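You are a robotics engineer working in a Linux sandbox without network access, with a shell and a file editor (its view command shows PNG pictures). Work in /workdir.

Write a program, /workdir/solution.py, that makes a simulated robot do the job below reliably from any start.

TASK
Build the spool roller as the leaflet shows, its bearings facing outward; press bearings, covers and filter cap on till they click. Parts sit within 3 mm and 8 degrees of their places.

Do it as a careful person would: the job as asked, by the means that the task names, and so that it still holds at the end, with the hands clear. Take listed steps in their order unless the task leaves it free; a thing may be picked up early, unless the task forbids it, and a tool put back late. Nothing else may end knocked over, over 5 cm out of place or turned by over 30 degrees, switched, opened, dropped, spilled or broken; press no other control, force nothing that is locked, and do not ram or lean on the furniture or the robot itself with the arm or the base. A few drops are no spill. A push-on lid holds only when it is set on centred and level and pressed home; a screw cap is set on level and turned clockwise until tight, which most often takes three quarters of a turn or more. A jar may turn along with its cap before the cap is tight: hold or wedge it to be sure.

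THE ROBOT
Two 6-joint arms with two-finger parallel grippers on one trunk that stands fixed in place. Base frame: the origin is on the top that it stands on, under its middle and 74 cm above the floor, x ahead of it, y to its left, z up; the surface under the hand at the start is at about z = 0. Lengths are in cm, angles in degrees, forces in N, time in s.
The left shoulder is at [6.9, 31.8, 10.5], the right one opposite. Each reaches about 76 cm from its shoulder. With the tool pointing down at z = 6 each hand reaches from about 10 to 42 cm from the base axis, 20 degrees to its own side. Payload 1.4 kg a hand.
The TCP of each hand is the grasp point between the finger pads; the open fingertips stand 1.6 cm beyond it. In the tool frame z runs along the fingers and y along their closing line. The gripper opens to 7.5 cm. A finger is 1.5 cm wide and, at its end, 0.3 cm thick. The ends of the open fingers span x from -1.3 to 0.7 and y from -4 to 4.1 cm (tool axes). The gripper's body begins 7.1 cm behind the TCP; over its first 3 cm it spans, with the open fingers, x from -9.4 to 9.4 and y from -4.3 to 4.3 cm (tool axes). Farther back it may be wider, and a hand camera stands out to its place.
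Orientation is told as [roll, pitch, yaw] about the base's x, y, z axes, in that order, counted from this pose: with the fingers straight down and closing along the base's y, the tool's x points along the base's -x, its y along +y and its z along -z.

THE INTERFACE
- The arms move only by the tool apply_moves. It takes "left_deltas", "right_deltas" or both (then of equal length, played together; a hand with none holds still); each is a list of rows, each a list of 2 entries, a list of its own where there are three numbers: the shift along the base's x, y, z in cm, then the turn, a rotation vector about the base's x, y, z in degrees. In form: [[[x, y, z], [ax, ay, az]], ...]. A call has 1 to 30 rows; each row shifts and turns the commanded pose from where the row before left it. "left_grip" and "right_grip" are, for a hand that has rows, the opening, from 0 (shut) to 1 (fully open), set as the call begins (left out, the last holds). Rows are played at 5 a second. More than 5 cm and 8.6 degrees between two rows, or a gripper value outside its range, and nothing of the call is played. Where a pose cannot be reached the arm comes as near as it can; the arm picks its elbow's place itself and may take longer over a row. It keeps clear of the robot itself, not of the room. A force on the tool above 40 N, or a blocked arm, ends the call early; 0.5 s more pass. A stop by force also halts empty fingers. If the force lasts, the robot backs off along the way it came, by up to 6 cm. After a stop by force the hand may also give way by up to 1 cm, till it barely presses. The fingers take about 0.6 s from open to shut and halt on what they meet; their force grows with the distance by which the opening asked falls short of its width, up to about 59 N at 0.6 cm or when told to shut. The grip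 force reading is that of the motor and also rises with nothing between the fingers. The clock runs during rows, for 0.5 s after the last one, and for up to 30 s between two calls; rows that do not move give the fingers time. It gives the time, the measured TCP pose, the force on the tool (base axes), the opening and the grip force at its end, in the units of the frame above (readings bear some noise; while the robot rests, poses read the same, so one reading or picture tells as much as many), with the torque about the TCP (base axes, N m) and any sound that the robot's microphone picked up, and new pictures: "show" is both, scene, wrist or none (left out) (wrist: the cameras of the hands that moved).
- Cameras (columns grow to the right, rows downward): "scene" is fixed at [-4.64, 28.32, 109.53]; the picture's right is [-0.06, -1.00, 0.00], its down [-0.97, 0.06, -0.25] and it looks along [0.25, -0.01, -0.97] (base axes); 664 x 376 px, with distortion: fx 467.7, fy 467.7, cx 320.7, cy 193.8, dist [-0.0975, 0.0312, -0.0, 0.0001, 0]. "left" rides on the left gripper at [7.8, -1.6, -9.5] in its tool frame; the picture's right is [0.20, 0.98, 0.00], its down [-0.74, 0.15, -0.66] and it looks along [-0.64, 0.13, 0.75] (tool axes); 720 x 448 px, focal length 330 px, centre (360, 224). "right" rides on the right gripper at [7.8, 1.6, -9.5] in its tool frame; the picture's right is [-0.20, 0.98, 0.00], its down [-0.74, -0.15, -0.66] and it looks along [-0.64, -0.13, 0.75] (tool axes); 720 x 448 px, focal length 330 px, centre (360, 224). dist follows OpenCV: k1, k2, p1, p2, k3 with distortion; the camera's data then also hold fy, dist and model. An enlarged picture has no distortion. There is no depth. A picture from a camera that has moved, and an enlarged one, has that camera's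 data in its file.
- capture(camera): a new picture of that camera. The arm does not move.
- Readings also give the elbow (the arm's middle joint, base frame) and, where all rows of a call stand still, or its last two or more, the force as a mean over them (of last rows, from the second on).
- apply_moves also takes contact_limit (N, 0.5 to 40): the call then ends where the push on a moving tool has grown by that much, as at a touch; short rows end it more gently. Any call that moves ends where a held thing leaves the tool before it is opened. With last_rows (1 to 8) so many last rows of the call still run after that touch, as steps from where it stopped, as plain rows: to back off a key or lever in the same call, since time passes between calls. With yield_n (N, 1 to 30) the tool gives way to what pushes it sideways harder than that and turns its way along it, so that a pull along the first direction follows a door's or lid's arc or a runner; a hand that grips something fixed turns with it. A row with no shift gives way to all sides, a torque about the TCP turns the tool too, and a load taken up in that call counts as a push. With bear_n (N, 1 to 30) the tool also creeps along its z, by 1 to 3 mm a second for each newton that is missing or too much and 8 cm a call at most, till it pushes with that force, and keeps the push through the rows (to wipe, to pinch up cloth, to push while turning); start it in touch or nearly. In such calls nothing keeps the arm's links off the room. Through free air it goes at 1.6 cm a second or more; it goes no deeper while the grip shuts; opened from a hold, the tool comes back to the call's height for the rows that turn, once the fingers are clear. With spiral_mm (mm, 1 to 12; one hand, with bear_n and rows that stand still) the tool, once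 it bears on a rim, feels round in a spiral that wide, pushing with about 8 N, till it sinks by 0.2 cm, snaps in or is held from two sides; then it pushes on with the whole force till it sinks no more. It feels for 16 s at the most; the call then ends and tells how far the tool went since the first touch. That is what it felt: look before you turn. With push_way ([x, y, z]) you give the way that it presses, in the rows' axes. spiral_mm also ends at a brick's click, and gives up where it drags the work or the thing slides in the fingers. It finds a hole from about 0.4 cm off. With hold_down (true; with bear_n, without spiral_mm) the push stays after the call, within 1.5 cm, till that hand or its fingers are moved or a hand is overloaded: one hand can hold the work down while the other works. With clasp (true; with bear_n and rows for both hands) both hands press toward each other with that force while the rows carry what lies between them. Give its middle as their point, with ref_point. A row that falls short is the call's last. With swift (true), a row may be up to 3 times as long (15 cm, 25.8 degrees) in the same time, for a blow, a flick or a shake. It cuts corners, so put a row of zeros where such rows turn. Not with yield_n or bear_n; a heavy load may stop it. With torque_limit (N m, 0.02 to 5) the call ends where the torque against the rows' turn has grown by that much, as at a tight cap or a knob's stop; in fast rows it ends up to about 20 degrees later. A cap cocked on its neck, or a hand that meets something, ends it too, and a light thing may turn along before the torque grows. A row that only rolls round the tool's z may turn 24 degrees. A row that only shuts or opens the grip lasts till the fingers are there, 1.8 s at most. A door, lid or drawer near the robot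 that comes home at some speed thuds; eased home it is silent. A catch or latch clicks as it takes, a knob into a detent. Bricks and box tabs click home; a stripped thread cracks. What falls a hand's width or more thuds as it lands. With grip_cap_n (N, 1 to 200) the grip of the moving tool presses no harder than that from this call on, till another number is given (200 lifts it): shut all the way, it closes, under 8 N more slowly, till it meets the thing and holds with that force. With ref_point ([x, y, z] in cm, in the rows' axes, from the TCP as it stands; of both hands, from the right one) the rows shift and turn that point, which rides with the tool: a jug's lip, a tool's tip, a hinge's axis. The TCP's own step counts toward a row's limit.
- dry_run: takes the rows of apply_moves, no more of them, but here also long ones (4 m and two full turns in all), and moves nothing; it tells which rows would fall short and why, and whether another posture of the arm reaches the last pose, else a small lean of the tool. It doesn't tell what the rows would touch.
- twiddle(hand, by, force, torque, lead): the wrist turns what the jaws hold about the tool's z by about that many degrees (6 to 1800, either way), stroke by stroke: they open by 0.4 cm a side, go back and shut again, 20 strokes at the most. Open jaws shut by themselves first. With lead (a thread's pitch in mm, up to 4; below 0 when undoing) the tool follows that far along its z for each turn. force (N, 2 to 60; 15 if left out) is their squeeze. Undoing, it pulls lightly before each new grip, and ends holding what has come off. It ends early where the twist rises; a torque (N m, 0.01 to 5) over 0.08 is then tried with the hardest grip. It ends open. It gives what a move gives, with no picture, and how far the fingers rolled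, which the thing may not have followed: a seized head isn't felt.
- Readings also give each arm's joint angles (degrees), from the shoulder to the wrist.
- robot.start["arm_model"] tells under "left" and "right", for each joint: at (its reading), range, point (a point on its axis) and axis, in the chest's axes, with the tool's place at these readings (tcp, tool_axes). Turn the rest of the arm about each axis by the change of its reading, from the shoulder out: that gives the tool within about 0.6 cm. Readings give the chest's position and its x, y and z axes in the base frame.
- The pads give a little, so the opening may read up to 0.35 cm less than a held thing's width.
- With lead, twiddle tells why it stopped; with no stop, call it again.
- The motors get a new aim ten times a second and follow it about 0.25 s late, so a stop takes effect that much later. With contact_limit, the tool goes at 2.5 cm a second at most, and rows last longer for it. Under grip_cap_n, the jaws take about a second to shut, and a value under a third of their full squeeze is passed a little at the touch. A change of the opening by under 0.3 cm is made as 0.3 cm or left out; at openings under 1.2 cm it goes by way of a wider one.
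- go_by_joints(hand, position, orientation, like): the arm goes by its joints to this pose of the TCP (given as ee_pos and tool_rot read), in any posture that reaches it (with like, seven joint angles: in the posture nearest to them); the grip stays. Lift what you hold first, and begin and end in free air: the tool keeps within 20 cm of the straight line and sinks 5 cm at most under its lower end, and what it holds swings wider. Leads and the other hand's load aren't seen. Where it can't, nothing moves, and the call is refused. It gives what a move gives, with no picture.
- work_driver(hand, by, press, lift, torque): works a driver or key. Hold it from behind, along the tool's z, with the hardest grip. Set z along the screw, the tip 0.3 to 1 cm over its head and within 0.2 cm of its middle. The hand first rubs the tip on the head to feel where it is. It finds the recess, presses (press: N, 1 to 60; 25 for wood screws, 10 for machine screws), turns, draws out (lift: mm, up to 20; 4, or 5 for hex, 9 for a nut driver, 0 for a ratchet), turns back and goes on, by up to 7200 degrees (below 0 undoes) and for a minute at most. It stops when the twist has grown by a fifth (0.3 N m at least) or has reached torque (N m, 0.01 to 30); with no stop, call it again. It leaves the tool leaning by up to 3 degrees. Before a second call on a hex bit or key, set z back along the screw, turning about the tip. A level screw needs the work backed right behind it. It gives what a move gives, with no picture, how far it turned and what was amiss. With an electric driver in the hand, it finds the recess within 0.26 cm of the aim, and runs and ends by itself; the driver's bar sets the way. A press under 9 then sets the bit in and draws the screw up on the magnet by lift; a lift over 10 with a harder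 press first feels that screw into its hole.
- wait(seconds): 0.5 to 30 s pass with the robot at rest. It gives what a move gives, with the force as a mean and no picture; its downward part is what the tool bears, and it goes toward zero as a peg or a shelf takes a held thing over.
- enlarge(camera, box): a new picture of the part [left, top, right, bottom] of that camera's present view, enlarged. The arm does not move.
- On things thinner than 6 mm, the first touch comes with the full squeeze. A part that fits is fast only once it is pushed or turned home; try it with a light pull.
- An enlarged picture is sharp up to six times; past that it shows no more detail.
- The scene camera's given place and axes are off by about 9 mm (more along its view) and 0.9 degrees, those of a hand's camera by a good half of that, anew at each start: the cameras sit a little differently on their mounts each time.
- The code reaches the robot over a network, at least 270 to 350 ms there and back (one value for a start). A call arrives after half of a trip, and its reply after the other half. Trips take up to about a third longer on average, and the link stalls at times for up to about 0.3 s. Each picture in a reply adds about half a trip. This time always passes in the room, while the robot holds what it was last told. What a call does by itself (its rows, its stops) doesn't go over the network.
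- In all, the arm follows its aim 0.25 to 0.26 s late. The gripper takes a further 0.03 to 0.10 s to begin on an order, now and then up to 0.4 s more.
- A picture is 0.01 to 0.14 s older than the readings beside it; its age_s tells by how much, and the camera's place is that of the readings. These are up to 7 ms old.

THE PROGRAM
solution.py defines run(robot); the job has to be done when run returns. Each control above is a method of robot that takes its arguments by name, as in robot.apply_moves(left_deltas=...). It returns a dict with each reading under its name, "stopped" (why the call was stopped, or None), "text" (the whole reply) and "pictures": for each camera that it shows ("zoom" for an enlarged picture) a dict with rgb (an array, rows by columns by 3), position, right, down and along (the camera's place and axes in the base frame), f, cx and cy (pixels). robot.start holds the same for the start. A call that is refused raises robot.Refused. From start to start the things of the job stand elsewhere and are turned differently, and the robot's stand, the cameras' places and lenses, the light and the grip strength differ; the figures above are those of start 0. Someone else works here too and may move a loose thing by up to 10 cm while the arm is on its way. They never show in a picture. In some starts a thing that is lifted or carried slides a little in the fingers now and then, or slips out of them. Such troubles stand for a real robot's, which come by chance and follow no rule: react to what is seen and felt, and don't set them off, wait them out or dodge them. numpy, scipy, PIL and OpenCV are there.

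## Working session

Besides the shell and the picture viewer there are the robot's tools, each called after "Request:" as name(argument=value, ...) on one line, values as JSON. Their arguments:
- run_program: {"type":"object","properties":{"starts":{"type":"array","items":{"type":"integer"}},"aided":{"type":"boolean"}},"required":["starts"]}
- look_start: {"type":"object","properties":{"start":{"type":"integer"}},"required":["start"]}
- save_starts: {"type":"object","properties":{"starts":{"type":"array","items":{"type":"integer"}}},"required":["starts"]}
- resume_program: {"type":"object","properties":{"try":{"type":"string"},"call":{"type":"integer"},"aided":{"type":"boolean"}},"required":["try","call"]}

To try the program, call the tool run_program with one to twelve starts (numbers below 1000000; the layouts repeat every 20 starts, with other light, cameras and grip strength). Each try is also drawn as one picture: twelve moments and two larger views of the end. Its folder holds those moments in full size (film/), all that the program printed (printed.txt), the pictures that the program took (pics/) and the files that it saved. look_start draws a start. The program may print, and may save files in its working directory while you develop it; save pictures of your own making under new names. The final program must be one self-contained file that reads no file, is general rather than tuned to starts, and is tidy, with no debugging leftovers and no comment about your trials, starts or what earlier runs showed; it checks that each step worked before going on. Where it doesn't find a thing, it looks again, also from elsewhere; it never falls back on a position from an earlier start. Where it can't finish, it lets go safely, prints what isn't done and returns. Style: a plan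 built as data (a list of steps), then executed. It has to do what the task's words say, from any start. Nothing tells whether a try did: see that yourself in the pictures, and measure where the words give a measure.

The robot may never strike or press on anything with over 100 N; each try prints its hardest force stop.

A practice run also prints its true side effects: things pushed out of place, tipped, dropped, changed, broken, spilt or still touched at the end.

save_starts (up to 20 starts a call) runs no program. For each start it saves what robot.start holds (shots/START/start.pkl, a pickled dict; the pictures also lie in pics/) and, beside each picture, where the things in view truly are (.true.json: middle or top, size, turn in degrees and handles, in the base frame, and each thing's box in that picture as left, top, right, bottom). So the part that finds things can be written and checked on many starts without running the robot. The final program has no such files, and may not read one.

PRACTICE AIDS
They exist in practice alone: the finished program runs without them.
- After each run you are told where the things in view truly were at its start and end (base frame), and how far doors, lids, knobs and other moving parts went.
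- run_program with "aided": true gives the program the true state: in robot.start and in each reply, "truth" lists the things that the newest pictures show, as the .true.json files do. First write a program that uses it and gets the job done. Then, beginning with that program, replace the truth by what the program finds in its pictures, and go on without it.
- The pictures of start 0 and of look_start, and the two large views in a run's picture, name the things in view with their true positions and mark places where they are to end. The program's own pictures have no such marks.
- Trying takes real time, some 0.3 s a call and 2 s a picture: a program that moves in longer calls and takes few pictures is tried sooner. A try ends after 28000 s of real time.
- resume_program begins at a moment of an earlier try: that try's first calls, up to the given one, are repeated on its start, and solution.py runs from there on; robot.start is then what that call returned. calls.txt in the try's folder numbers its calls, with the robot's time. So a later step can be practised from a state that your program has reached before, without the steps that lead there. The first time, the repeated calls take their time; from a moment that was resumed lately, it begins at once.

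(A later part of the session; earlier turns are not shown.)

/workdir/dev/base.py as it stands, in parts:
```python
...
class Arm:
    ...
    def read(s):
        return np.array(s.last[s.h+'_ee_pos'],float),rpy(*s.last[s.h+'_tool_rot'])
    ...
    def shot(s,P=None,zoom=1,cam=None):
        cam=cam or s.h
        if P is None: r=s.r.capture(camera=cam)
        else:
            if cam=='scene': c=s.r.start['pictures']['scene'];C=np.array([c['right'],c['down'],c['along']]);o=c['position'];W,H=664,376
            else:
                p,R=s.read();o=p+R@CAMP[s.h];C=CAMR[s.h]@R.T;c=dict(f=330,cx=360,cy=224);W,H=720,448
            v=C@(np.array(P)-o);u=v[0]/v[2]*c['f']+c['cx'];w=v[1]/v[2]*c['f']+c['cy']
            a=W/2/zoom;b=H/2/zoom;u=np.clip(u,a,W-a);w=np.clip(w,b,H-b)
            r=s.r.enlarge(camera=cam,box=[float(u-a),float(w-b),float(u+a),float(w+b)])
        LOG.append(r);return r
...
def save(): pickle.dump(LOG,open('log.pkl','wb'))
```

View /tmp/a.png

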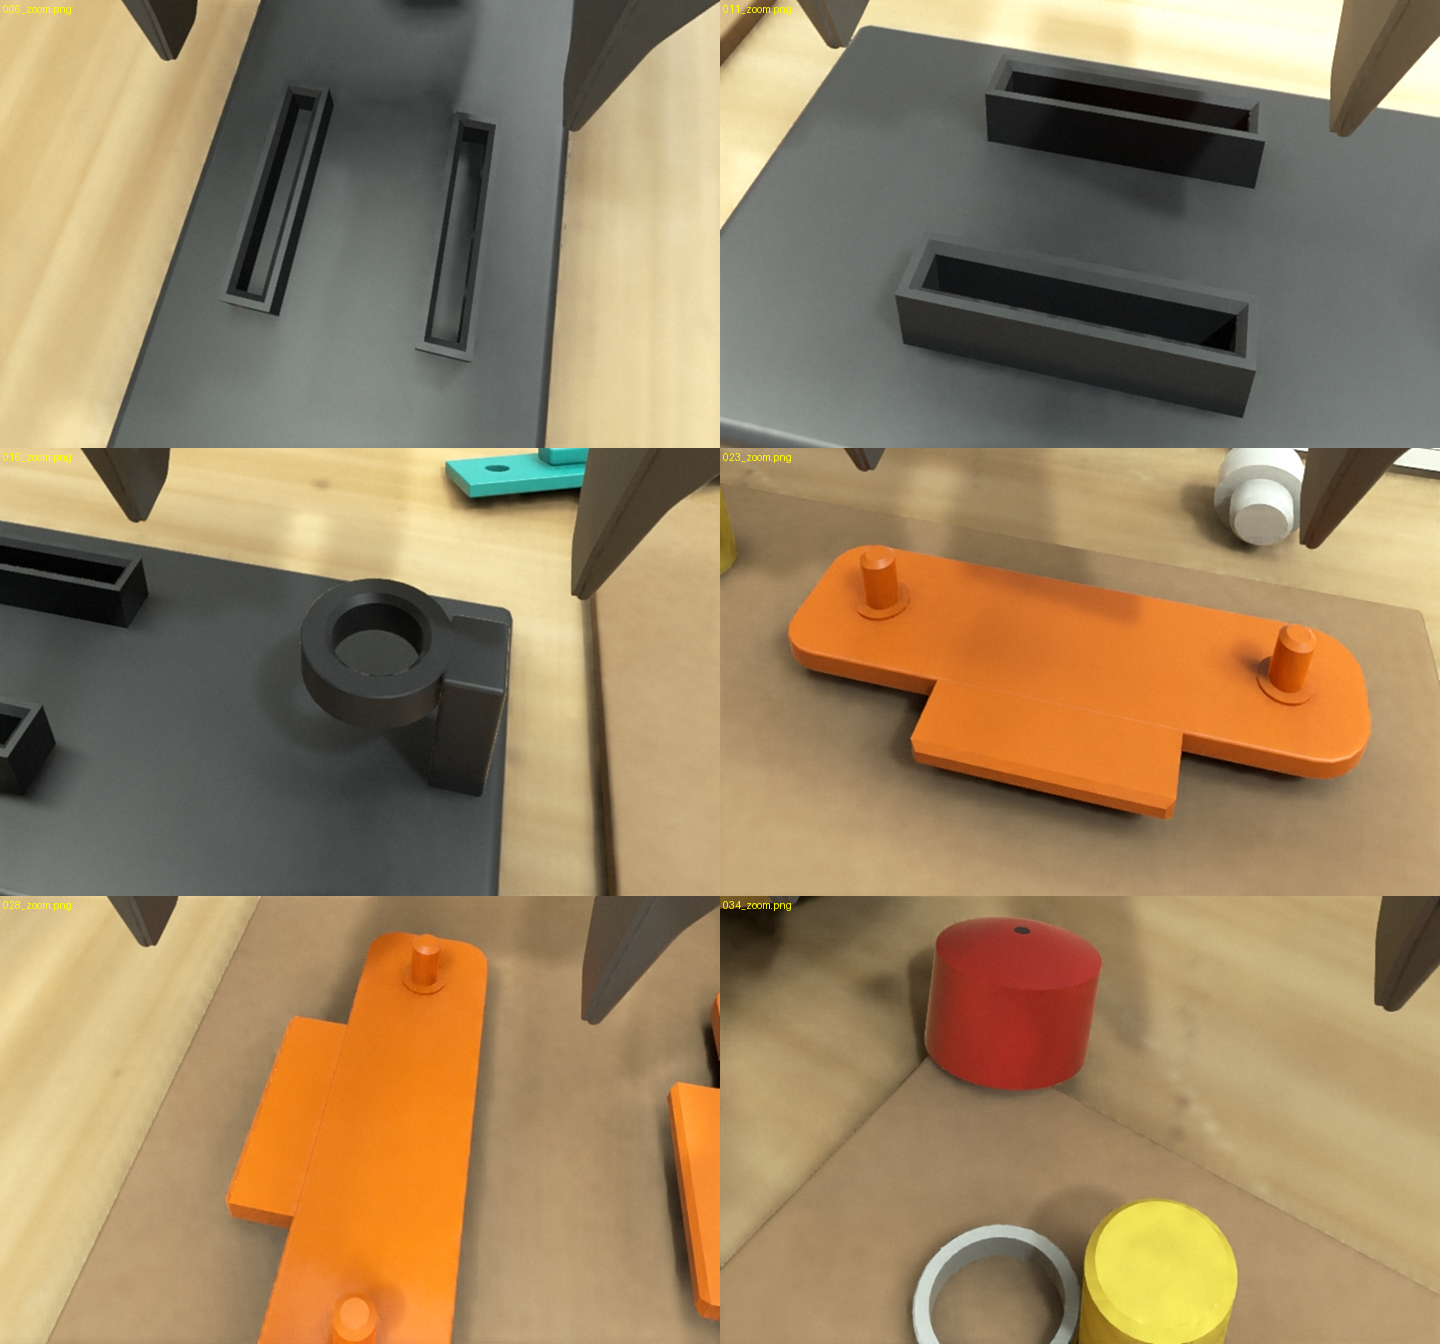

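View /tmp/b.png

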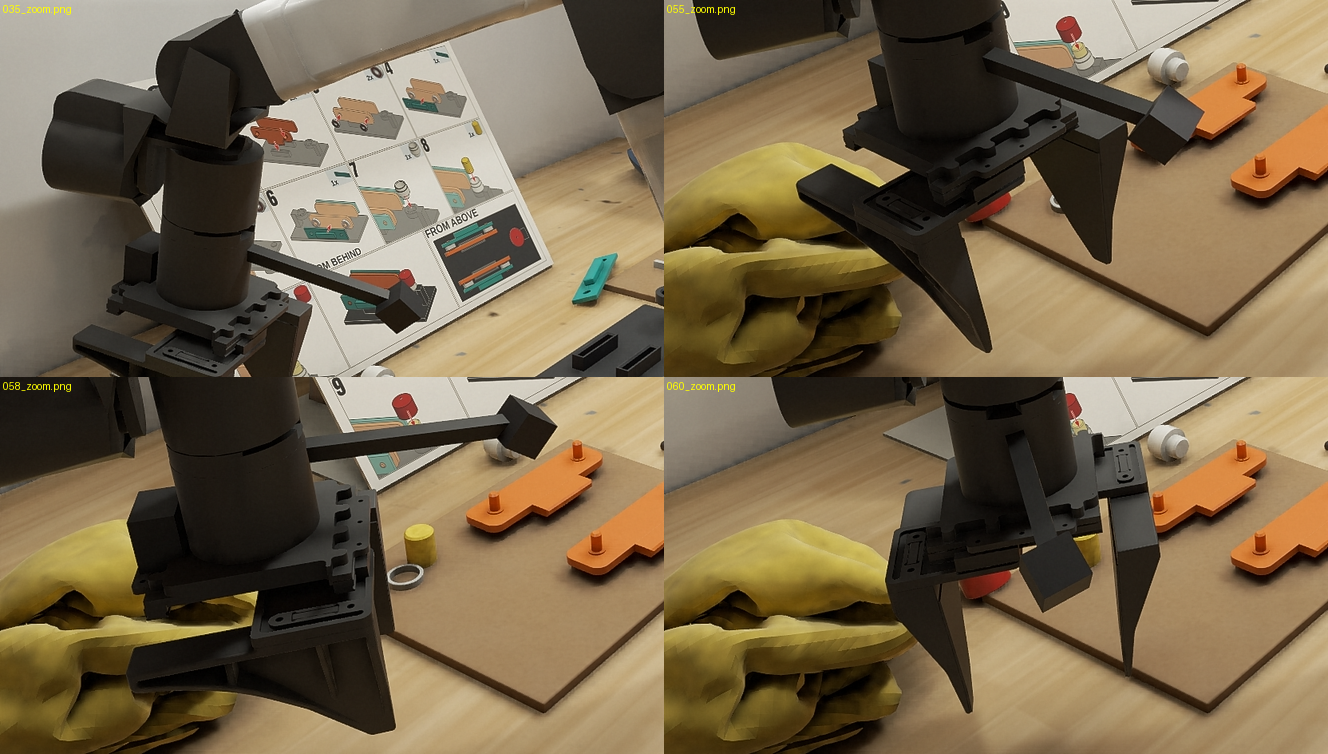

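View /tmp/c.png

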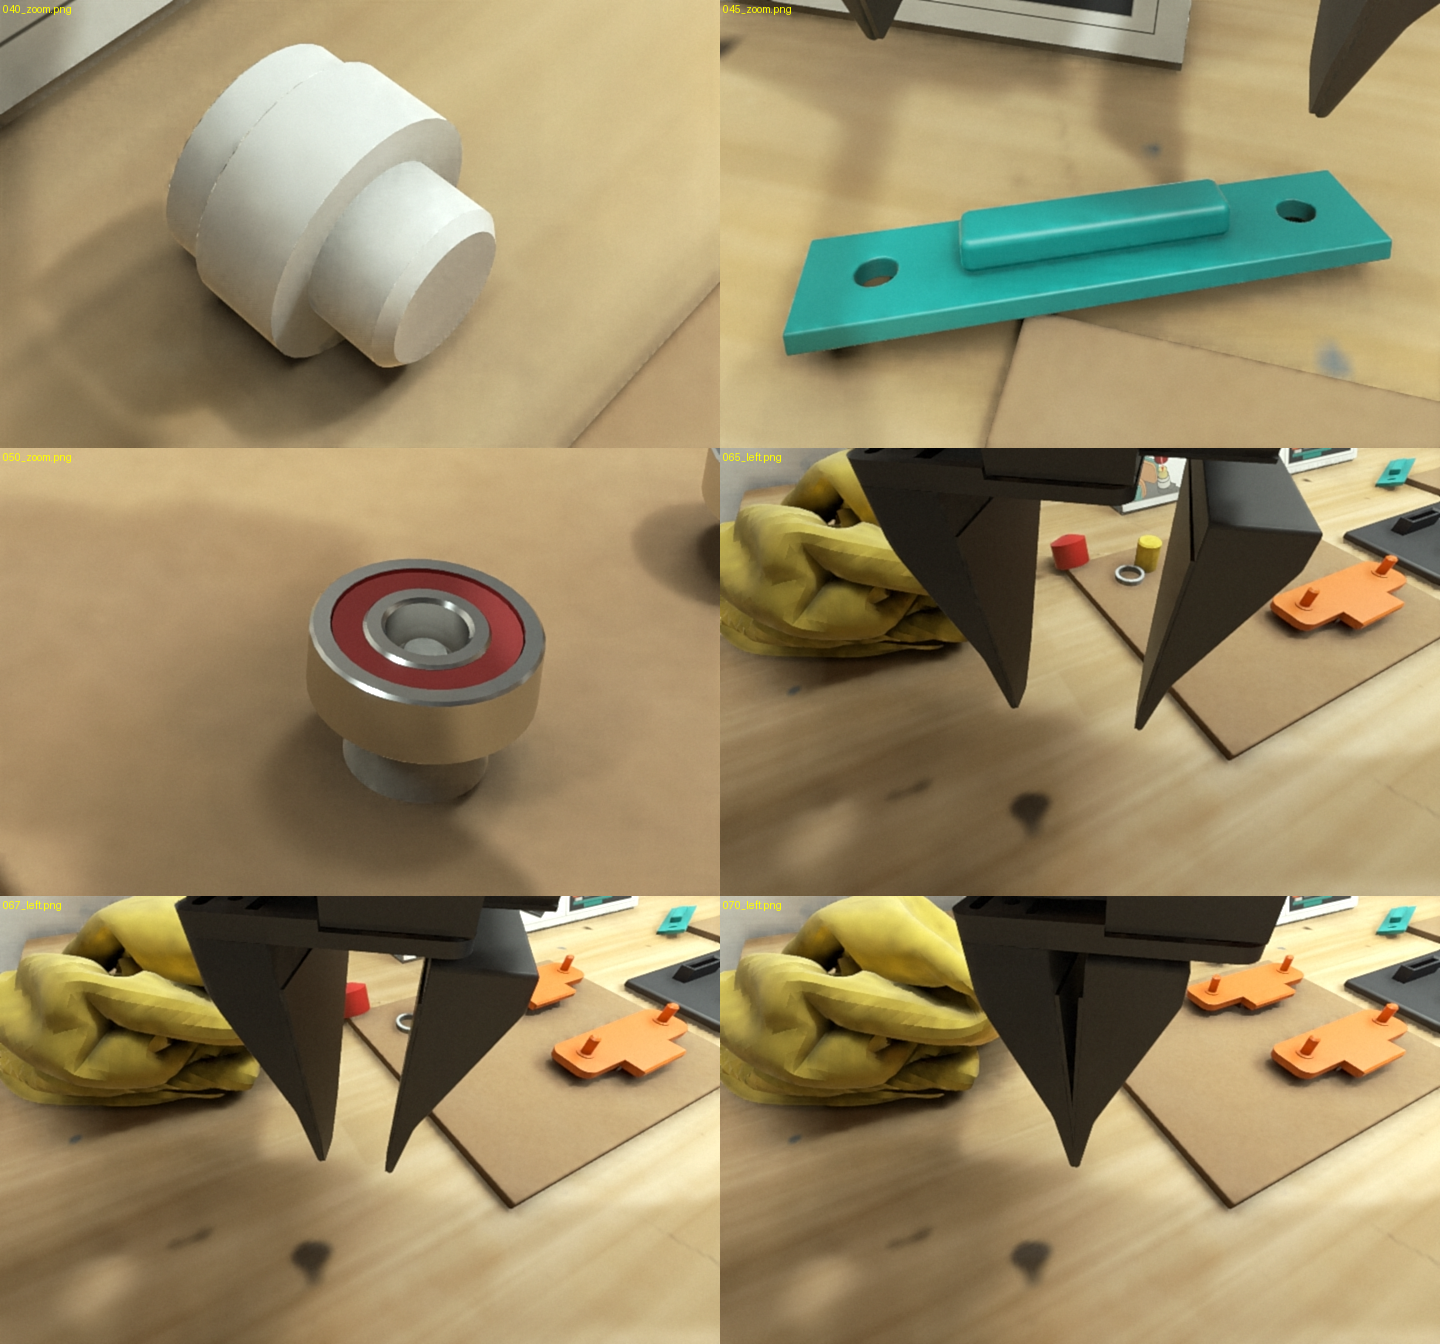

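```bash
cd /workdir
mkdir -p src; cat > src/10_geom.py <<'EOF'
"""Builds the spool roller in the order of its leaflet."""
import cv2
import numpy as np
from scipy.spatial.transform import Rotation

# ---------------------------------------------------------------- poses (cm, degrees)

X, Y, Z = np.eye(3)


def turn(vector):
    return cv2.Rodrigues(np.radians(np.asarray(vector, float)))[0]


def turn_of(matrix):
    return Rotation.from_matrix(matrix[:3, :3]).as_rotvec(degrees=True)


def pose(place=(0, 0, 0), axes=np.eye(3)):
    result = np.eye(4)
    result[:3, :3], result[:3, 3] = axes, place
    return result


def spin(vector):
    return pose(axes=turn(vector))


def inv(a):
    return pose(-a[:3, :3].T @ a[:3, 3], a[:3, :3].T)


def apply(a, points):
    return np.asarray(points, float) @ a[:3, :3].T + a[:3, 3]


def size(vector):
    return np.linalg.norm(vector, axis=-1)


def unit(vector):
    vector = np.asarray(vector, float)
    return vector / np.maximum(size(vector), 1e-12)[..., None]


def frame(place, y, z):
    """The pose at `place` whose z is as given and whose y is as near as can be."""
    z = unit(z)
    x = unit(np.cross(y, z))
    return pose(place, np.column_stack([x, np.cross(z, x), z]))


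def nudged(a, step):
    """Pose `a` shifted and turned about its own origin, along the outer axes."""
    return pose(a[:3, 3] + step[:3], turn(step[3:]) @ a[:3, :3])


def step_between(a, b):
    return np.r_[b[:3, 3] - a[:3, 3], turn_of(b[:3, :3] @ a[:3, :3].T)]


def angle(a, b):
    return np.degrees(np.arccos(np.clip(unit(a) @ unit(b), -1, 1)))


def turn_onto(a, b):
    """The least turn that takes direction `a` to direction `b`."""
    return turn(unit(np.cross(a, b)) * angle(a, b))


def heading(vector):
    return np.degrees(np.arctan2(vector[1], vector[0]))


EOF
cat > src/20_mesh.py <<'EOF'
# ---------------------------------------------------------------- shapes

class Shape:
    """A surface made of lofts. A loft is a list of closed, counter-clockwise outlines, from the bottom up."""

    def __init__(self, *lofts):
        faces, normals, ends, sides = [], [], [], []
        for loft in lofts:
            a = np.array(loft, float)
            b = np.roll(a, -1, axis=1)
            n = unit(np.cross(b[1:] - a[:-1], a[1:] - b[:-1]))
            faces += [np.stack([a[:-1], b[:-1], b[1:]], 2), np.stack([a[:-1], b[1:], a[1:]], 2)]
            normals += [n, n]
            ends += [np.stack([a[1:-1], b[1:-1]], 2), np.stack([a[:-1], a[1:]], 2)]
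            sides += [np.stack([n[:-1], n[1:]], 2), np.stack([np.roll(n, 1, axis=1), n], 2)]
        faces = np.concatenate([f.reshape(-1, 3, 3) for f in faces])
        solid = size(np.cross(faces[:, 1] - faces[:, 0], faces[:, 2] - faces[:, 0])) > 1e-7
        self.faces = faces[solid]
        self.normals = np.concatenate([n.reshape(-1, 3) for n in normals])[solid]
        ends = np.concatenate([e.reshape(-1, 2, 3) for e in ends])
        sides = np.concatenate([s.reshape(-1, 2, 3) for s in sides])
        flatness = (sides[:, 0] * sides[:, 1]).sum(1)
        real = (flatness < 0.99999) & (size(ends[:, 1] - ends[:, 0]) > 1e-6)
        self.ends, self.sides, self.sharp = ends[real], sides[real], flatness[real] < 0.88
        self.corners = np.unique(self.faces.reshape(-1, 3).round(4), axis=0)

    def facing(self, eye):
        return self.faces[((eye - self.faces[:, 0]) * self.normals).sum(1) > 1e-4]

    def hides(self, eye, points):
        """Which of the points lie behind this shape, seen from `eye` (all in the shape's frame)."""
        f = self.facing(eye) - eye
        dual = np.cross(np.roll(f, -1, axis=1), np.roll(f, -2, axis=1))
        volume = (dual[:, 0] * f[:, 0]).sum(1)
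        keep = np.abs(volume) > 1e-7
        dual = dual[keep] / volume[keep, None, None]
        a, b, c = ((points - eye) @ dual[:, k].T for k in range(3))
        return ((a > 0) & (b > 0) & (c > 0) & (a + b + c > 1.001)).any(1)

    def edge_marks(self, eye, spacing):
        """Evenly spaced marks on the creases and outlines that face `eye`: edge, share of its length, is outline."""
        front = ((eye - self.ends[:, :1]) * self.sides).sum(2) > 0
        outline = front[:, 0] != front[:, 1]
        edges = np.flatnonzero(outline | (self.sharp & front[:, 0]))
        rays = unit(self.ends[edges] - eye)
        length = size(rays[:, 1] - rays[:, 0])
        run = np.cumsum(length)
        marks = np.arange(spacing / 2, run[-1], spacing)
        k = np.searchsorted(run, marks)
        return edges[k], 1 - (run[k] - marks) / length[k], outline[edges[k]]

    def on_edges(self, edges, shares):
        a, b = self.ends[edges, 0], self.ends[edges, 1]
        return a + (b - a) * shares[:, None], unit(b - a)


def oblong(half_x, half_y, z, at=(0, 0), corner=0.0):
    angles = np.radians(np.linspace(0, 90, 7) if corner else [45.0])
    return [(at[0] + sx * (half_x - corner) + corner * np.cos(a + k * np.pi / 2),
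             at[1] + sy * (half_y - corner) + corner * np.sin(a + k * np.pi / 2), z)
            for k, (sx, sy) in enumerate([(1, 1), (-1, 1), (-1, -1), (1, -1)]) for a in angles]


def closed(*outlines):
    first, last = (np.tile(np.mean(o, axis=0), (len(o), 1)) for o in (outlines[0], outlines[-1]))
    return [first, *outlines, last]


def block(half_x, half_y, low, high, at=(0, 0), corner=0.0):
    return closed(oblong(half_x, half_y, low, at, corner), oblong(half_x, half_y, high, at, corner))


def lathe(profile, at=(0, 0), facets=48):
    angles = np.arange(facets) * 2 * np.pi / facets
    return [[(at[0] + r * np.cos(a), at[1] + r * np.sin(a), z) for a in angles] for r, z in profile]


EOF
cat > dev/meas.py <<'EOF'
exec(open('/workdir/src/10_geom.py').read());exec(open('/workdir/src/20_mesh.py').read())
import pickle,json
from scipy.optimize import least_squares
from PIL import Image
np.set_printoptions(precision=3,suppress=True,linewidth=170)
class V:
    def __init__(s,pic):
        s.rgb=np.asarray(pic['rgb']);s.f=pic['f'];s.c=np.array([pic['cx'],pic['cy']])-0.5
        s.T=pose(pic['position'],Rotation.from_matrix(np.column_stack([pic['right'],pic['down'],pic['along']])).as_matrix())
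        s.img=cv2.GaussianBlur(np.sqrt(s.rgb.astype(np.float32)+4)*16,(0,0),0.8)
    def px(s,P): return P[...,:2]/P[...,2:]*s.f+s.c
    def ray(s,uv): return np.c_[(np.array(uv,float)-s.c)/s.f,np.ones(len(uv))]
def load(path):
    j=json.load(open(path+'.json'));j['rgb']=np.array(Image.open(path+'.png').convert('RGB'));return V(j)
def marks(v,sh,T,sp=4,occ=()):
    eye=inv(T)[:3,3];e,t,o=sh.edge_marks(eye,sp/v.f);P,D=sh.on_edges(e,t);C=apply(T,P);uv=v.px(C)
    k=(uv>4).all(1)&(uv<np.array(v.rgb.shape[1::-1])-5).all(1)&(C[:,2]>1)
    e,t,P,D,C,uv=e[k],t[k],P[k],D[k],C[k],uv[k]
    k=~sh.hides(eye,P)
    for s2,T2 in occ: k&=~s2.hides(inv(T2)[:3,3],apply(inv(T2),C))
    d=unit(v.px(apply(T,P+D*.01))-uv)
    return e[k],t[k],uv[k],np.c_[-d[k,1],d[k,0]]
def search(v,uv,n,rng):
    s=np.arange(-rng-1,rng+1.01,.5);tg=np.c_[n[:,1],-n[:,0]];pr=0
    for k in(-1.5,0,1.5):
        g=(uv[:,None]+n[:,None]*s[None,:,None]+k*tg[:,None]).astype(np.float32)
        pr=pr+cv2.remap(v.img,g[...,0],g[...,1],cv2.INTER_CUBIC,borderMode=cv2.BORDER_REPLICATE)/3
    G=size(pr[:,2:]-pr[:,:-2]);s=s[1:-1]
    pk=(G[:,1:-1]>=G[:,2:])&(G[:,1:-1]>G[:,:-2])
    sc=pk*np.sqrt(G[:,1:-1])*np.exp(-.5*(s[1:-1]/(rng*.5))**2)
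    j=sc.argmax(1)+1;i=np.arange(len(uv));a,b,c=G[i,j-1],G[i,j],G[i,j+1]
    off=s[j]+.5*.5*(a-c)/np.minimum(a-2*b+c,-1e-6)
    w=np.clip((b-1.2)/4,0,1)*(sc.max(1)>0)
    return uv+n*np.clip(off,-rng,rng)[:,None],w
def joint(views,Ts,make,dims,free,ranges=(8,5,3,2,2),occ=None,pri=.3):
    dims=dict(dims);d0=dict(dims);Ts=list(Ts)
    for rng in ranges:
        sh=make(**dims);obs=[]
        for i,(v,T) in enumerate(zip(views,Ts)):
            e,t,uv,n=marks(v,sh,T,occ=occ[i] if occ else ());q,w=search(v,uv,n,rng)
            P=sh.on_edges(e,t)[0]
            dP=np.array([(make(**{**dims,k:dims[k]+1e-3}).on_edges(e,t)[0]-P)/1e-3 for k in free]).reshape(len(free),len(P),3)
            obs.append((P,dP,q,n,w))
        nf=len(free)
        def res(x):
            r=[(x[:nf]+np.array([dims[k]-d0[k] for k in free]))/pri]
            for i,(P,dP,q,n,w) in enumerate(obs):
                T=nudged(Ts[i],x[nf+6*i:nf+6*i+6])
                r.append(((views[i].px(apply(T,P+np.tensordot(x[:nf],dP,1)))-q)*n).sum(1)*w)
            return np.concatenate(r)
        o=least_squares(res,np.zeros(nf+6*len(Ts)),loss='cauchy',f_scale=rng/5,x_scale='jac',max_nfev=40)
        for i,k in enumerate(free): dims[k]+=o.x[i]
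        Ts=[nudged(T,o.x[nf+6*i:nf+6*i+6]) for i,T in enumerate(Ts)]
    print('med res',np.median(np.abs(o.fun[o.fun!=0])).round(2),{k:round(float(dims[k]),3) for k in free})
    return dims,Ts
def draw(views,shs,Ts,out,cols=2,scale=1):
    ims=[]
    for v,sh,T in zip(views,shs,Ts):
        im=cv2.resize((255*(v.rgb/255)**.7).astype(np.uint8),None,fx=scale,fy=scale,interpolation=cv2.INTER_CUBIC)
        for p in marks(v,sh,T,3)[2]: cv2.circle(im,tuple((((p+.5)*scale-.5)*16).round().astype(int)),8,(0,0,255),-1,cv2.LINE_AA,4)
        ims.append(cv2.resize(im[::-1,::-1],(int(720*scale),int(448*scale))))
    while len(ims)%cols: ims.append(ims[0]*0)
    Image.fromarray(np.vstack([np.hstack(ims[i:i+cols]) for i in range(0,len(ims),cols)])).save(out)
def pnp(v,P,uv,T0,rot=True):
    uv=np.array(uv,float)%[720,448]
    if rot: uv=[719,447]-uv
    o=least_squares(lambda x:np.r_[(v.px(apply(nudged(T0,x),P))-uv).ravel(),x*.05],np.zeros(6))
    return nudged(T0,o.x)
def back(v,T,uv,z):
    uv=[719,447]-np.array(uv,float)%[720,448];I=inv(T);d=v.ray(uv)@I[:3,:3].T
    return I[:3,3]+d*((z-I[2,3])/d[:,2])[:,None]
EOF
cat > /tmp/m1.py <<'EOF'
exec(open('/workdir/dev/meas.py').read())
R='/workdir/runs/004_start4/pics/';Q='/workdir/runs/003_start4/pics/'
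def base(hx=5,hy=10,t=.6,sx=2.5,sy=3,ox=.6,oy=2.8,h=1.9,lip=.12,ch=.1,ry=-6.2,ro=1.5,ri=.85,rc=1.05,rt=4.6,rb=3.4,py=-8.2,px=.8,pw=.6,pt=4.6):
    L=[block(hx,hy,0,t),block(px,pw,t-.1,pt,(0,py)),lathe([(ri,rb),(ro,rb),(ro,rt),(rc,rt),(ri,rt-(rc-ri)),(ri,rb),(ro,rb)],(0,ry))]
    for s in(-1,1):
        a=(s*sx,sy);L.append([oblong(ox+.01,oy+.01,t+.001,a),oblong(ox,oy,t+.001,a),oblong(ox,oy,h,a),oblong(ox-lip,oy-lip,h,a),oblong(ox-lip-ch,oy-lip-ch,h-ch,a),oblong(ox-lip-ch,oy-lip-ch,t,a)])
    return Shape(*L)
import inspect
def defaults(f): return {k:p.default for k,p in inspect.signature(f).parameters.items()}
if __name__=='__main__':
  vs=[load(Q+'007_left'),load(Q+'009_left'),load(R+'006_zoom'),load(R+'011_zoom'),load(R+'016_zoom')]
  W=pose([28.8,16,0]);T0=[inv(v.T)@W for v in vs]
  T=[pnp(vs[0],[(5,10,.6),(-5,10,.6),(5,-10,.6),(0,-6.2,4.6)],[(235,262),(139,430),(561,320),(535,375)],T0[0]),
     pnp(vs[1],[(-5,10,.6),(-5,-10,.6),(-3.1,5.8,1.9),(3.1,.2,1.9)],[(933,297),(1284,364),(1000,273),(1113,194)],T0[1])]
  print(back(vs[0],T[0],[(232,397),(356,422),(362,403),(245,375),(273,304),(378,318)],1.9), back(vs[0],T[0],[(235,405),(355,436),(275,317),(376,334)],.6))
  T+=[pnp(vs[2],[(3.1,5.8,1.9),(3.1,.2,1.9),(-3.1,5.8,1.9),(-3.1,.2,1.9)],[(220,300),(287,84),(471,361),(496,119)],T0[2]),
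      pnp(vs[3],[(3.1,5.8,1.9),(1.9,.2,1.9),(-3.1,5.8,1.9),(-3.1,.2,1.9),(-3.1,.2,.6)],[(1006,56),(1264,140),(895,295),(1255,370),(1245,416)],T0[3]),
      pnp(vs[4],[(5,-10,.6),(1.9,.2,1.9),(-1.9,.2,1.9),(0,-6.2,4.6),(-3.1,.2,.6)],[(510,608),(122,590),(42,705),(374,626),(25,793)],T0[4])]
  d=defaults(base)
  d,T=joint(vs,T,base,d,[k for k in d if k not in('hx','hy')],ranges=(14,12,10,8,6,5,3,2,2))
  for v,t in zip(vs,T): print(step_between(v.T,W@inv(t)))
  draw(vs,[base(**d)]*5,T,'/tmp/a.png')
EOF
python3 /tmp/m1.py
```

```text
[[-2.915  6.091  1.9  ]
 [-2.674  0.414  1.9  ]
 [-1.892  0.313  1.9  ]
 [-1.916  5.93   1.9  ]
 [ 1.809  6.041  1.9  ]
 [ 2.265  0.322  1.9  ]] [[-2.993  6.279  0.6  ]
 [-2.995  0.377  0.6  ]
 [ 1.658  6.106  0.6  ]
 [ 1.935  0.297  0.6  ]]
med res 0.18 {'t': 0.336, 'sx': 2.376, 'sy': 2.774, 'ox': 0.477, 'oy': 2.699, 'h': 1.918, 'lip': -0.001, 'ch': 0.155, 'ry': -6.633, 'ro': 1.516, 'ri': 0.875, 'rc': 0.878, 'rt': 4.408, 'rb': 3.57, 'py': -8.414, 'px': 0.807, 'pw': 0.798, 'pt': 4.626}
[ 1.099  0.35  -0.828  0.995  1.572  0.495]
[ 1.636 -0.587 -0.451  2.803  3.752  0.127]
[-0.123 -0.539 -0.668  1.711 -0.779  0.578]
[ 0.524  0.    -0.625  1.16   0.909  0.57 ]
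[ 1.541  1.369 -0.003 -2.62   3.884  0.295]
```

View /tmp/a.png

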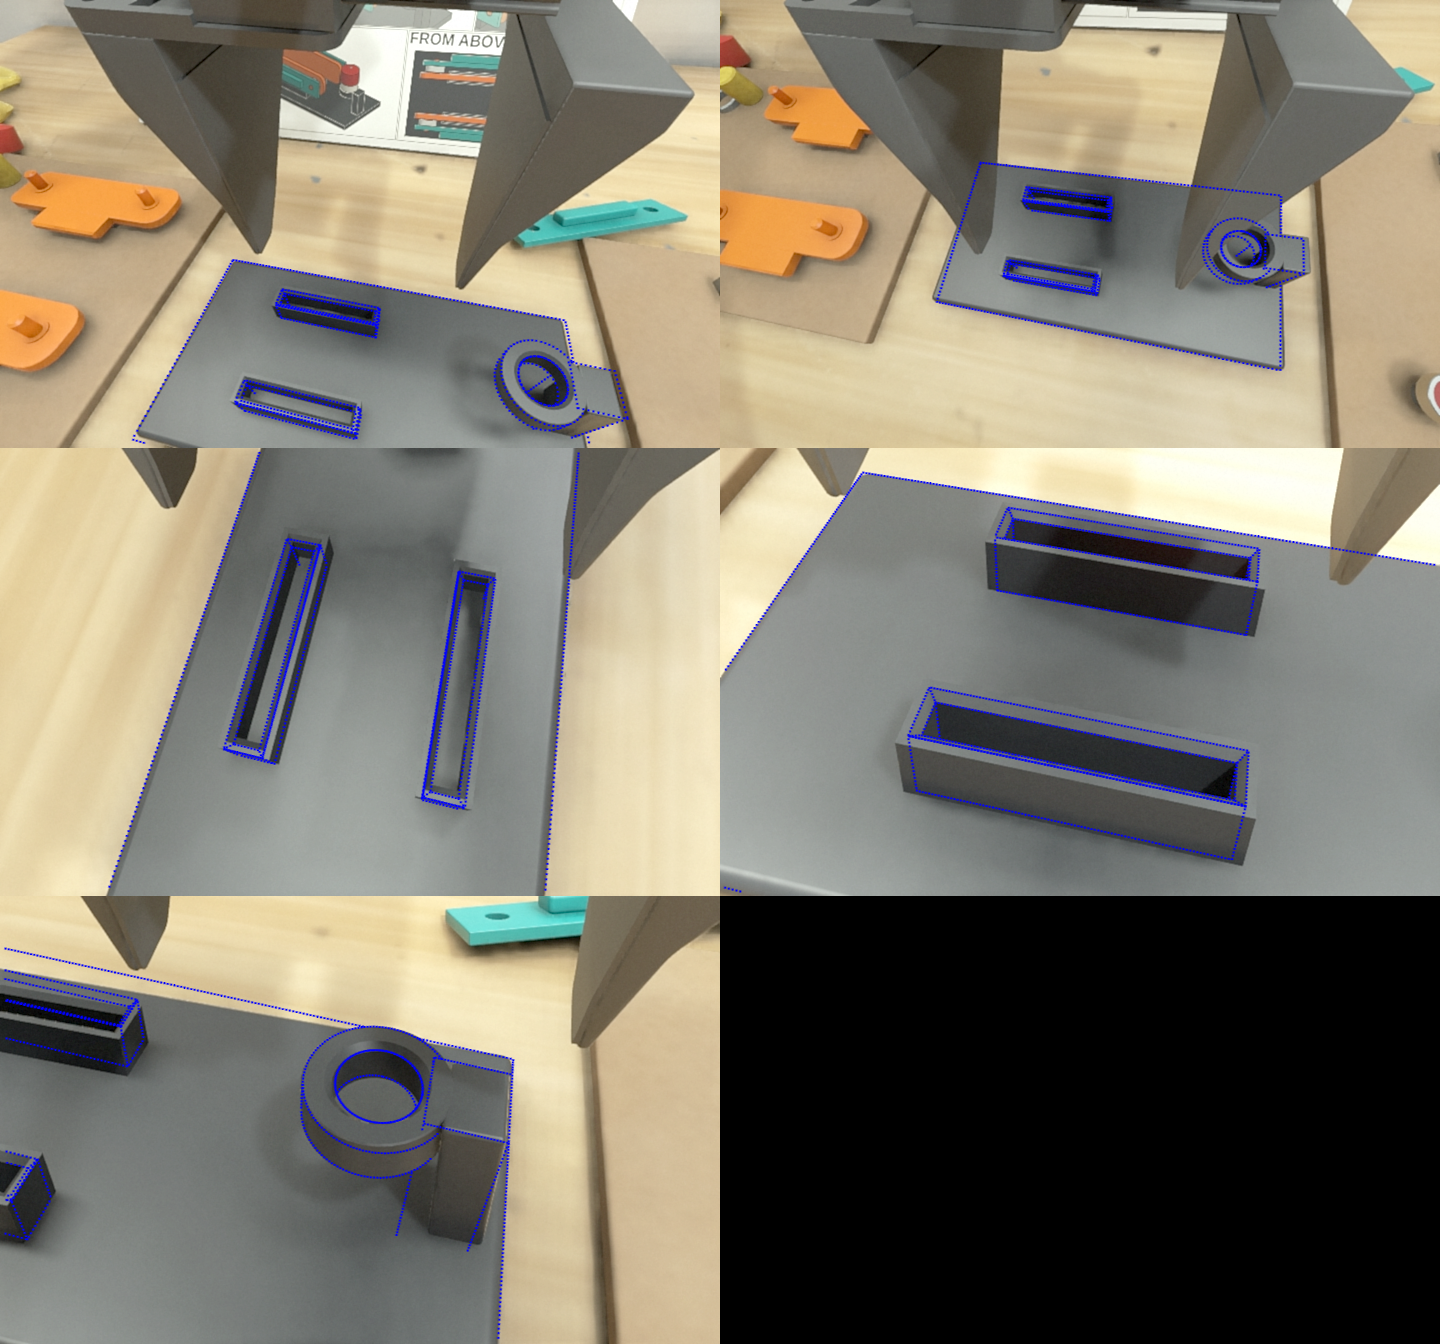

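```bash
cd /workdir; cat >> dev/meas.py <<'EOF'
import inspect
def defaults(f): return {k:p.default for k,p in inspect.signature(f).parameters.items()}
def bundle(vs,T0,obs,d,free,pri=.5):
    nf=len(free)
    def res(x):
        dd={**d,**{k:d[k]+x[i] for i,k in enumerate(free)}};r=[x[:nf]/pri,x[nf:]*.05]
        for i,o in enumerate(obs):
            P=np.array([eval(k,{},dd) for k in o],float);uv=[719,447]-np.array(list(o.values()),float)%[720,448]
            r.append((vs[i].px(apply(nudged(T0[i],x[nf+6*i:nf+6*i+6]),P))-uv).ravel())
        return np.concatenate(r)
    o=least_squares(res,np.zeros(nf+6*len(vs)),loss='soft_l1',f_scale=1.5)
    dd={**d,**{k:round(float(d[k]+o.x[i]),3) for i,k in enumerate(free)}}
    print('bundle',np.sort(np.abs(o.fun))[-5:],dd)
    return dd,[nudged(T,o.x[nf+6*i:nf+6*i+6]) for i,T in enumerate(T0)]
EOF
cat > /tmp/m2.py <<'EOF'
__name__='x';exec(open('/tmp/m1.py').read())
vs=[load(Q+'007_left'),load(Q+'009_left'),load(R+'006_zoom'),load(R+'011_zoom'),load(R+'016_zoom')]
W=pose([28.8,16,0]);T0=[inv(v.T)@W for v in vs]
obs=[{'5,10,t':(234,261),'-5,10,t':(137,431),'5,-10,t':(562,319),'0,ry,rt':(535,377),'-sx-ox,sy+oy,h':(232,397),'-sx-ox,sy-oy,h':(356,422),'-sx+ox,sy-oy,h':(362,403),'-sx+ox,sy+oy,h':(245,375),'sx-ox,sy+oy,h':(273,304),'sx-ox,sy-oy,h':(378,318),'sx-ox,sy-oy,t':(376,334)},
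{'-5,10,t':(932,297),'-5,-10,t':(1285,365),'-sx-ox,sy+oy,h':(1000,273),'sx+ox,sy-oy,h':(1113,194),'-px,py-pw,pt':(1310,271),'px,py-pw,pt':(1309,239)},
{'sx+ox,sy+oy,h':(220,300),'sx+ox,sy-oy,h':(287,84),'sx-ox,sy-oy,h':(329,89),'sx-ox,sy+oy,h':(269,310),'sx-ox,sy+oy,t':(279,316),'-sx-ox,sy+oy,h':(471,361),'-sx+ox,sy+oy,h':(416,349),'-sx-ox,sy-oy,h':(496,119),'-sx+ox,sy-oy,h':(456,113)},
{'sx+ox,sy+oy,h':(1006,56),'sx-ox,sy-oy,h':(1264,140),'sx-ox,sy-oy,t':(1256,188),'sx-ox,sy+oy,h':(985,94),'sx-ox,sy+oy,t':(988,140),'-sx-ox,sy+oy,h':(895,295),'-sx-ox,sy+oy,t':(903,343),'-sx+ox,sy+oy,h':(927,234),'-sx-ox,sy-oy,h':(1255,370),'-sx-ox,sy-oy,t':(1245,416),'5,10,t':(862,24)},
{'5,-10,t':(512,608),'sx-ox,sy-oy,h':(122,590),'sx-ox,sy-oy,t':(129,627),'sx+ox,sy-oy,t':(148,593),'-sx+ox,sy-oy,h':(42,705),'-sx+ox,sy-oy,t':(55,742),'0,ry,rt':(374,630),'-sx-ox,sy-oy,t':(25,793),'-px,py-pw,pt':(504,690),'px,py-pw,pt':(509,622),'-px,py-pw,t':(482,797),'-px,py+pw,t':(428,786)}]
d=defaults(base);d['py']=-8.5
d,T=bundle(vs,T0,obs,d,'t sx sy ox oy h ry rt py px pw'.split())
d['lip']=.1;d['ch']=.15
d,T=joint(vs,T,base,d,[k for k in d if k not in('hx','hy')],ranges=(4,3,3,3,2,2))
for v,t in zip(vs,T): print(step_between(v.T,W@inv(t)))
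V1,S1,T1=vs[3:],[base(**d)]*2,T[3:]
def cheek(L=6.2,top=1.4,bot=2.0,t=.3,cr=1.,tw=2.5,end=3.5,tc=.15,px=4.6,pr=.39,ph=1.75,pc=.15,pd=.2,sr=.6,sh=.37):
    tab=[[(x,z,-y) for x,y,z in o] for o in closed(oblong(tw-tc,t-tc,-end),oblong(tw,t,-end+tc),oblong(tw,t-.002,-bot+.1))]
    return Shape(block(L,(top+bot)/2,-t,t,(0,(top-bot)/2),cr),tab,*[lathe([(sr+.01,t+.001),(sr,t+.001),(sr,sh),(pr,sh),(pr,ph-pd),(pr-pc,ph),(0,ph)],(s*px,0),32) for s in(-1,1)])
vs=[load(R+'023_zoom'),load(R+'028_zoom')]
Ws=[pose([36.4,37.6,1.9],turn([0,0,-90])),pose([26.9,37.6,1.9],turn([0,0,-90]))];T0=[inv(v.T)@W for v,W in zip(vs,Ws)]
obs=[{'-px,0,ph':(877,554),'px,0,ph':(1297,634),'-px,0,sh':(882,600),'px,0,sh':(1287,680),'-tw,-bot,t':(936,680),'tw,-bot,t':(1182,735),'-tw,-end+tc,t':(911,738),'tw,-end+tc,t':(1176,798),'tw-tc,-end,-t+tc':(1166,818)},
{'px,0,ph':(426,942),'px,0,sh':(424,979),'-px,0,ph':(354,1311),'tw,-bot,t':(347,1025),'-tw,-bot,t':(295,1217),'tw,-end+tc,t':(299,1017),'-tw,-end+tc,t':(234,1203)}]
d=defaults(cheek);d,T=bundle(vs,T0,obs,d,'bot end px ph'.split());d['top']=4.9-d['end']
d,T=joint(vs,T,cheek,d,['L','top','cr'],ranges=(12,8,6))
k=6.2/d['L'];print('scale',k);d={a:b*k for a,b in d.items()};T=[pose(t[:3,3]*k,t[:3,:3]) for t in T]
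d,T=joint(vs,T,cheek,d,[k for k in d if k not in('L',)],ranges=(5,4,3,3,2,2))
for v,t,W in zip(vs,T,Ws): print(step_between(v.T,W@inv(t)))
V1+=vs;S1+=[cheek(**d)]*2;T1+=T
def cover(L=6,w=1.4,t=.3,rl=2.7,rw=.5,rh=1.,hr=.43,px=d['px']):
    return Shape(block(L,w,-t,t),[oblong(rl+.01,rw+.01,t+.001)]+block(rl,rw,t+.001,rh)[1:],*[lathe([(hr+.01,t+.001),(hr,t+.001),(hr,-t)],(s*px,0),32) for s in(-1,1)])
vs=[load(R+'045_zoom')];W=pose([42.1,2.7,.8],turn([0,0,-67]));T0=[inv(vs[0].T)@W]
obs=[{'-L,w,t':(811,239),'L,w,t':(1328,169),'L,-w,t':(1393,241),'-L,-w,t':(782,336),'-L,-w,-t':(786,356),'L,-w,-t':(1390,260),'-px,0,t':(876,271),'px,0,t':(1295,211),'-rl,-rw,t':(962,273),'rl,-rw,t':(1228,232),'rl,rw,rh':(1216,177),'-rl,rw,rh':(962,209)}]
d=defaults(cover);d,T=bundle(vs,T0,obs,d,'t rl rw rh px'.split())
d,T=joint(vs,T,cover,d,'t rl rw rh px hr'.split(),ranges=(5,4,3,3,2,2))
V1+=vs;S1+=[cover(**d)];T1+=T
def cup(sr=.8,sc=.15,sl=1.0,R=1.4,b=2.1,nr=1.25,H=2.7):
    return Shape(lathe([(0,0),(sr-sc,0),(sr,sc),(sr,sl),(R,sl),(R,b),(nr,b),(nr,H),(0,H)]))
vs=[load(R+'040_zoom')];W=frame([42.4,33.5,1.4],Z,X);T0=[inv(vs[0].T)@W]
d=defaults(cup)
o=least_squares(lambda x:np.r_[(vs[0].px(apply(nudged(T0[0],x),[(0,0,0),(0,0,1.0)]))-([719,447]-np.array([(444,297),(367,238)]))).ravel(),(size(apply(nudged(T0[0],x),(0,0,1)))-2.8*vs[0].f/292*1.05)*20,x*.05],np.zeros(6));T=[nudged(T0[0],o.x)]
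d,T=joint(vs,T,cup,d,[],ranges=(20,15,12,10))
d,T=joint(vs,T,cup,d,'sr sc sl b nr H'.split(),ranges=(12,10,8,5,4,3,3,2,2))
V1+=vs;S1+=[cup(**d)];T1+=T
draw(V1,S1,T1,'/tmp/a.png')
EOF
python3 /tmp/m2.py
```

```text
bundle [3.678 4.297 5.23  7.115 7.987] {'hx': 5, 'hy': 10, 't': 1.014, 'sx': 2.391, 'sy': 2.816, 'ox': 0.602, 'oy': 2.855, 'h': 2.366, 'lip': 0.12, 'ch': 0.1, 'ry': -6.83, 'ro': 1.5, 'ri': 0.85, 'rc': 1.05, 'rt': 4.572, 'rb': 3.4, 'py': -8.965, 'px': 0.868, 'pw': 0.572, 'pt': 4.6}
med res 0.22 {'t': -0.838, 'sx': 2.443, 'sy': 2.792, 'ox': 0.66, 'oy': 2.914, 'h': 0.568, 'lip': 0.168, 'ch': 0.158, 'ry': -6.967, 'ro': 1.546, 'ri': 0.943, 'rc': 1.093, 'rt': 2.759, 'rb': 1.782, 'py': -8.959, 'px': 0.835, 'pw': 0.577, 'pt': 2.762}
[ 0.317  0.007 -1.875  1.406 -0.151  0.669]
[ 1.162 -0.047 -2.033  1.481  2.954  0.091]
[-0.933 -0.282 -1.72   1.651 -3.27   0.642]
[ 0.16   0.108 -1.841  0.786  0.217  0.354]
[ 0.469  0.026 -2.447  1.59  -0.788  1.018]
bundle [ 3.16   7.074  9.944 13.758 35.024] {'L': 6.2, 'top': 1.4, 'bot': 1.81, 't': 0.3, 'cr': 1.0, 'tw': 2.5, 'end': 3.294, 'tc': 0.15, 'px': 4.536, 'pr': 0.39, 'ph': 1.684, 'pc': 0.15, 'pd': 0.2, 'sr': 0.6, 'sh': 0.37}
med res 0.45 {'L': 6.186, 'top': 1.58, 'cr': 1.161}
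scale 1.0022428999382713
med res 0.18 {'top': 1.565, 'bot': 1.798, 't': 0.282, 'cr': 1.197, 'tw': 2.521, 'end': 3.28, 'tc': 0.142, 'px': 4.54, 'pr': 0.36, 'ph': 1.667, 'pc': 0.12, 'pd': 0.159, 'sr': 0.603, 'sh': 0.284}
[ 0.845 -0.172  0.029  0.143  2.029  0.187]
[ -2.51    2.044 -33.336 125.558  -4.93  -10.401]
bundle [0.898 1.017 1.275 1.495 2.315] {'L': 6, 'w': 1.4, 't': 0.23, 'rl': 2.777, 'rw': 0.409, 'rh': 1.112, 'hr': 0.43, 'px': 4.503}
med res 0.11 {'t': 0.213, 'rl': 2.781, 'rw': 0.413, 'rh': 1.062, 'px': 4.523, 'hr': 0.425}
med res 0.69 {}
med res 0.13 {'sr': 0.903, 'sc': 0.153, 'sl': 0.998, 'b': 2.066, 'nr': 1.259, 'H': 2.67}
```

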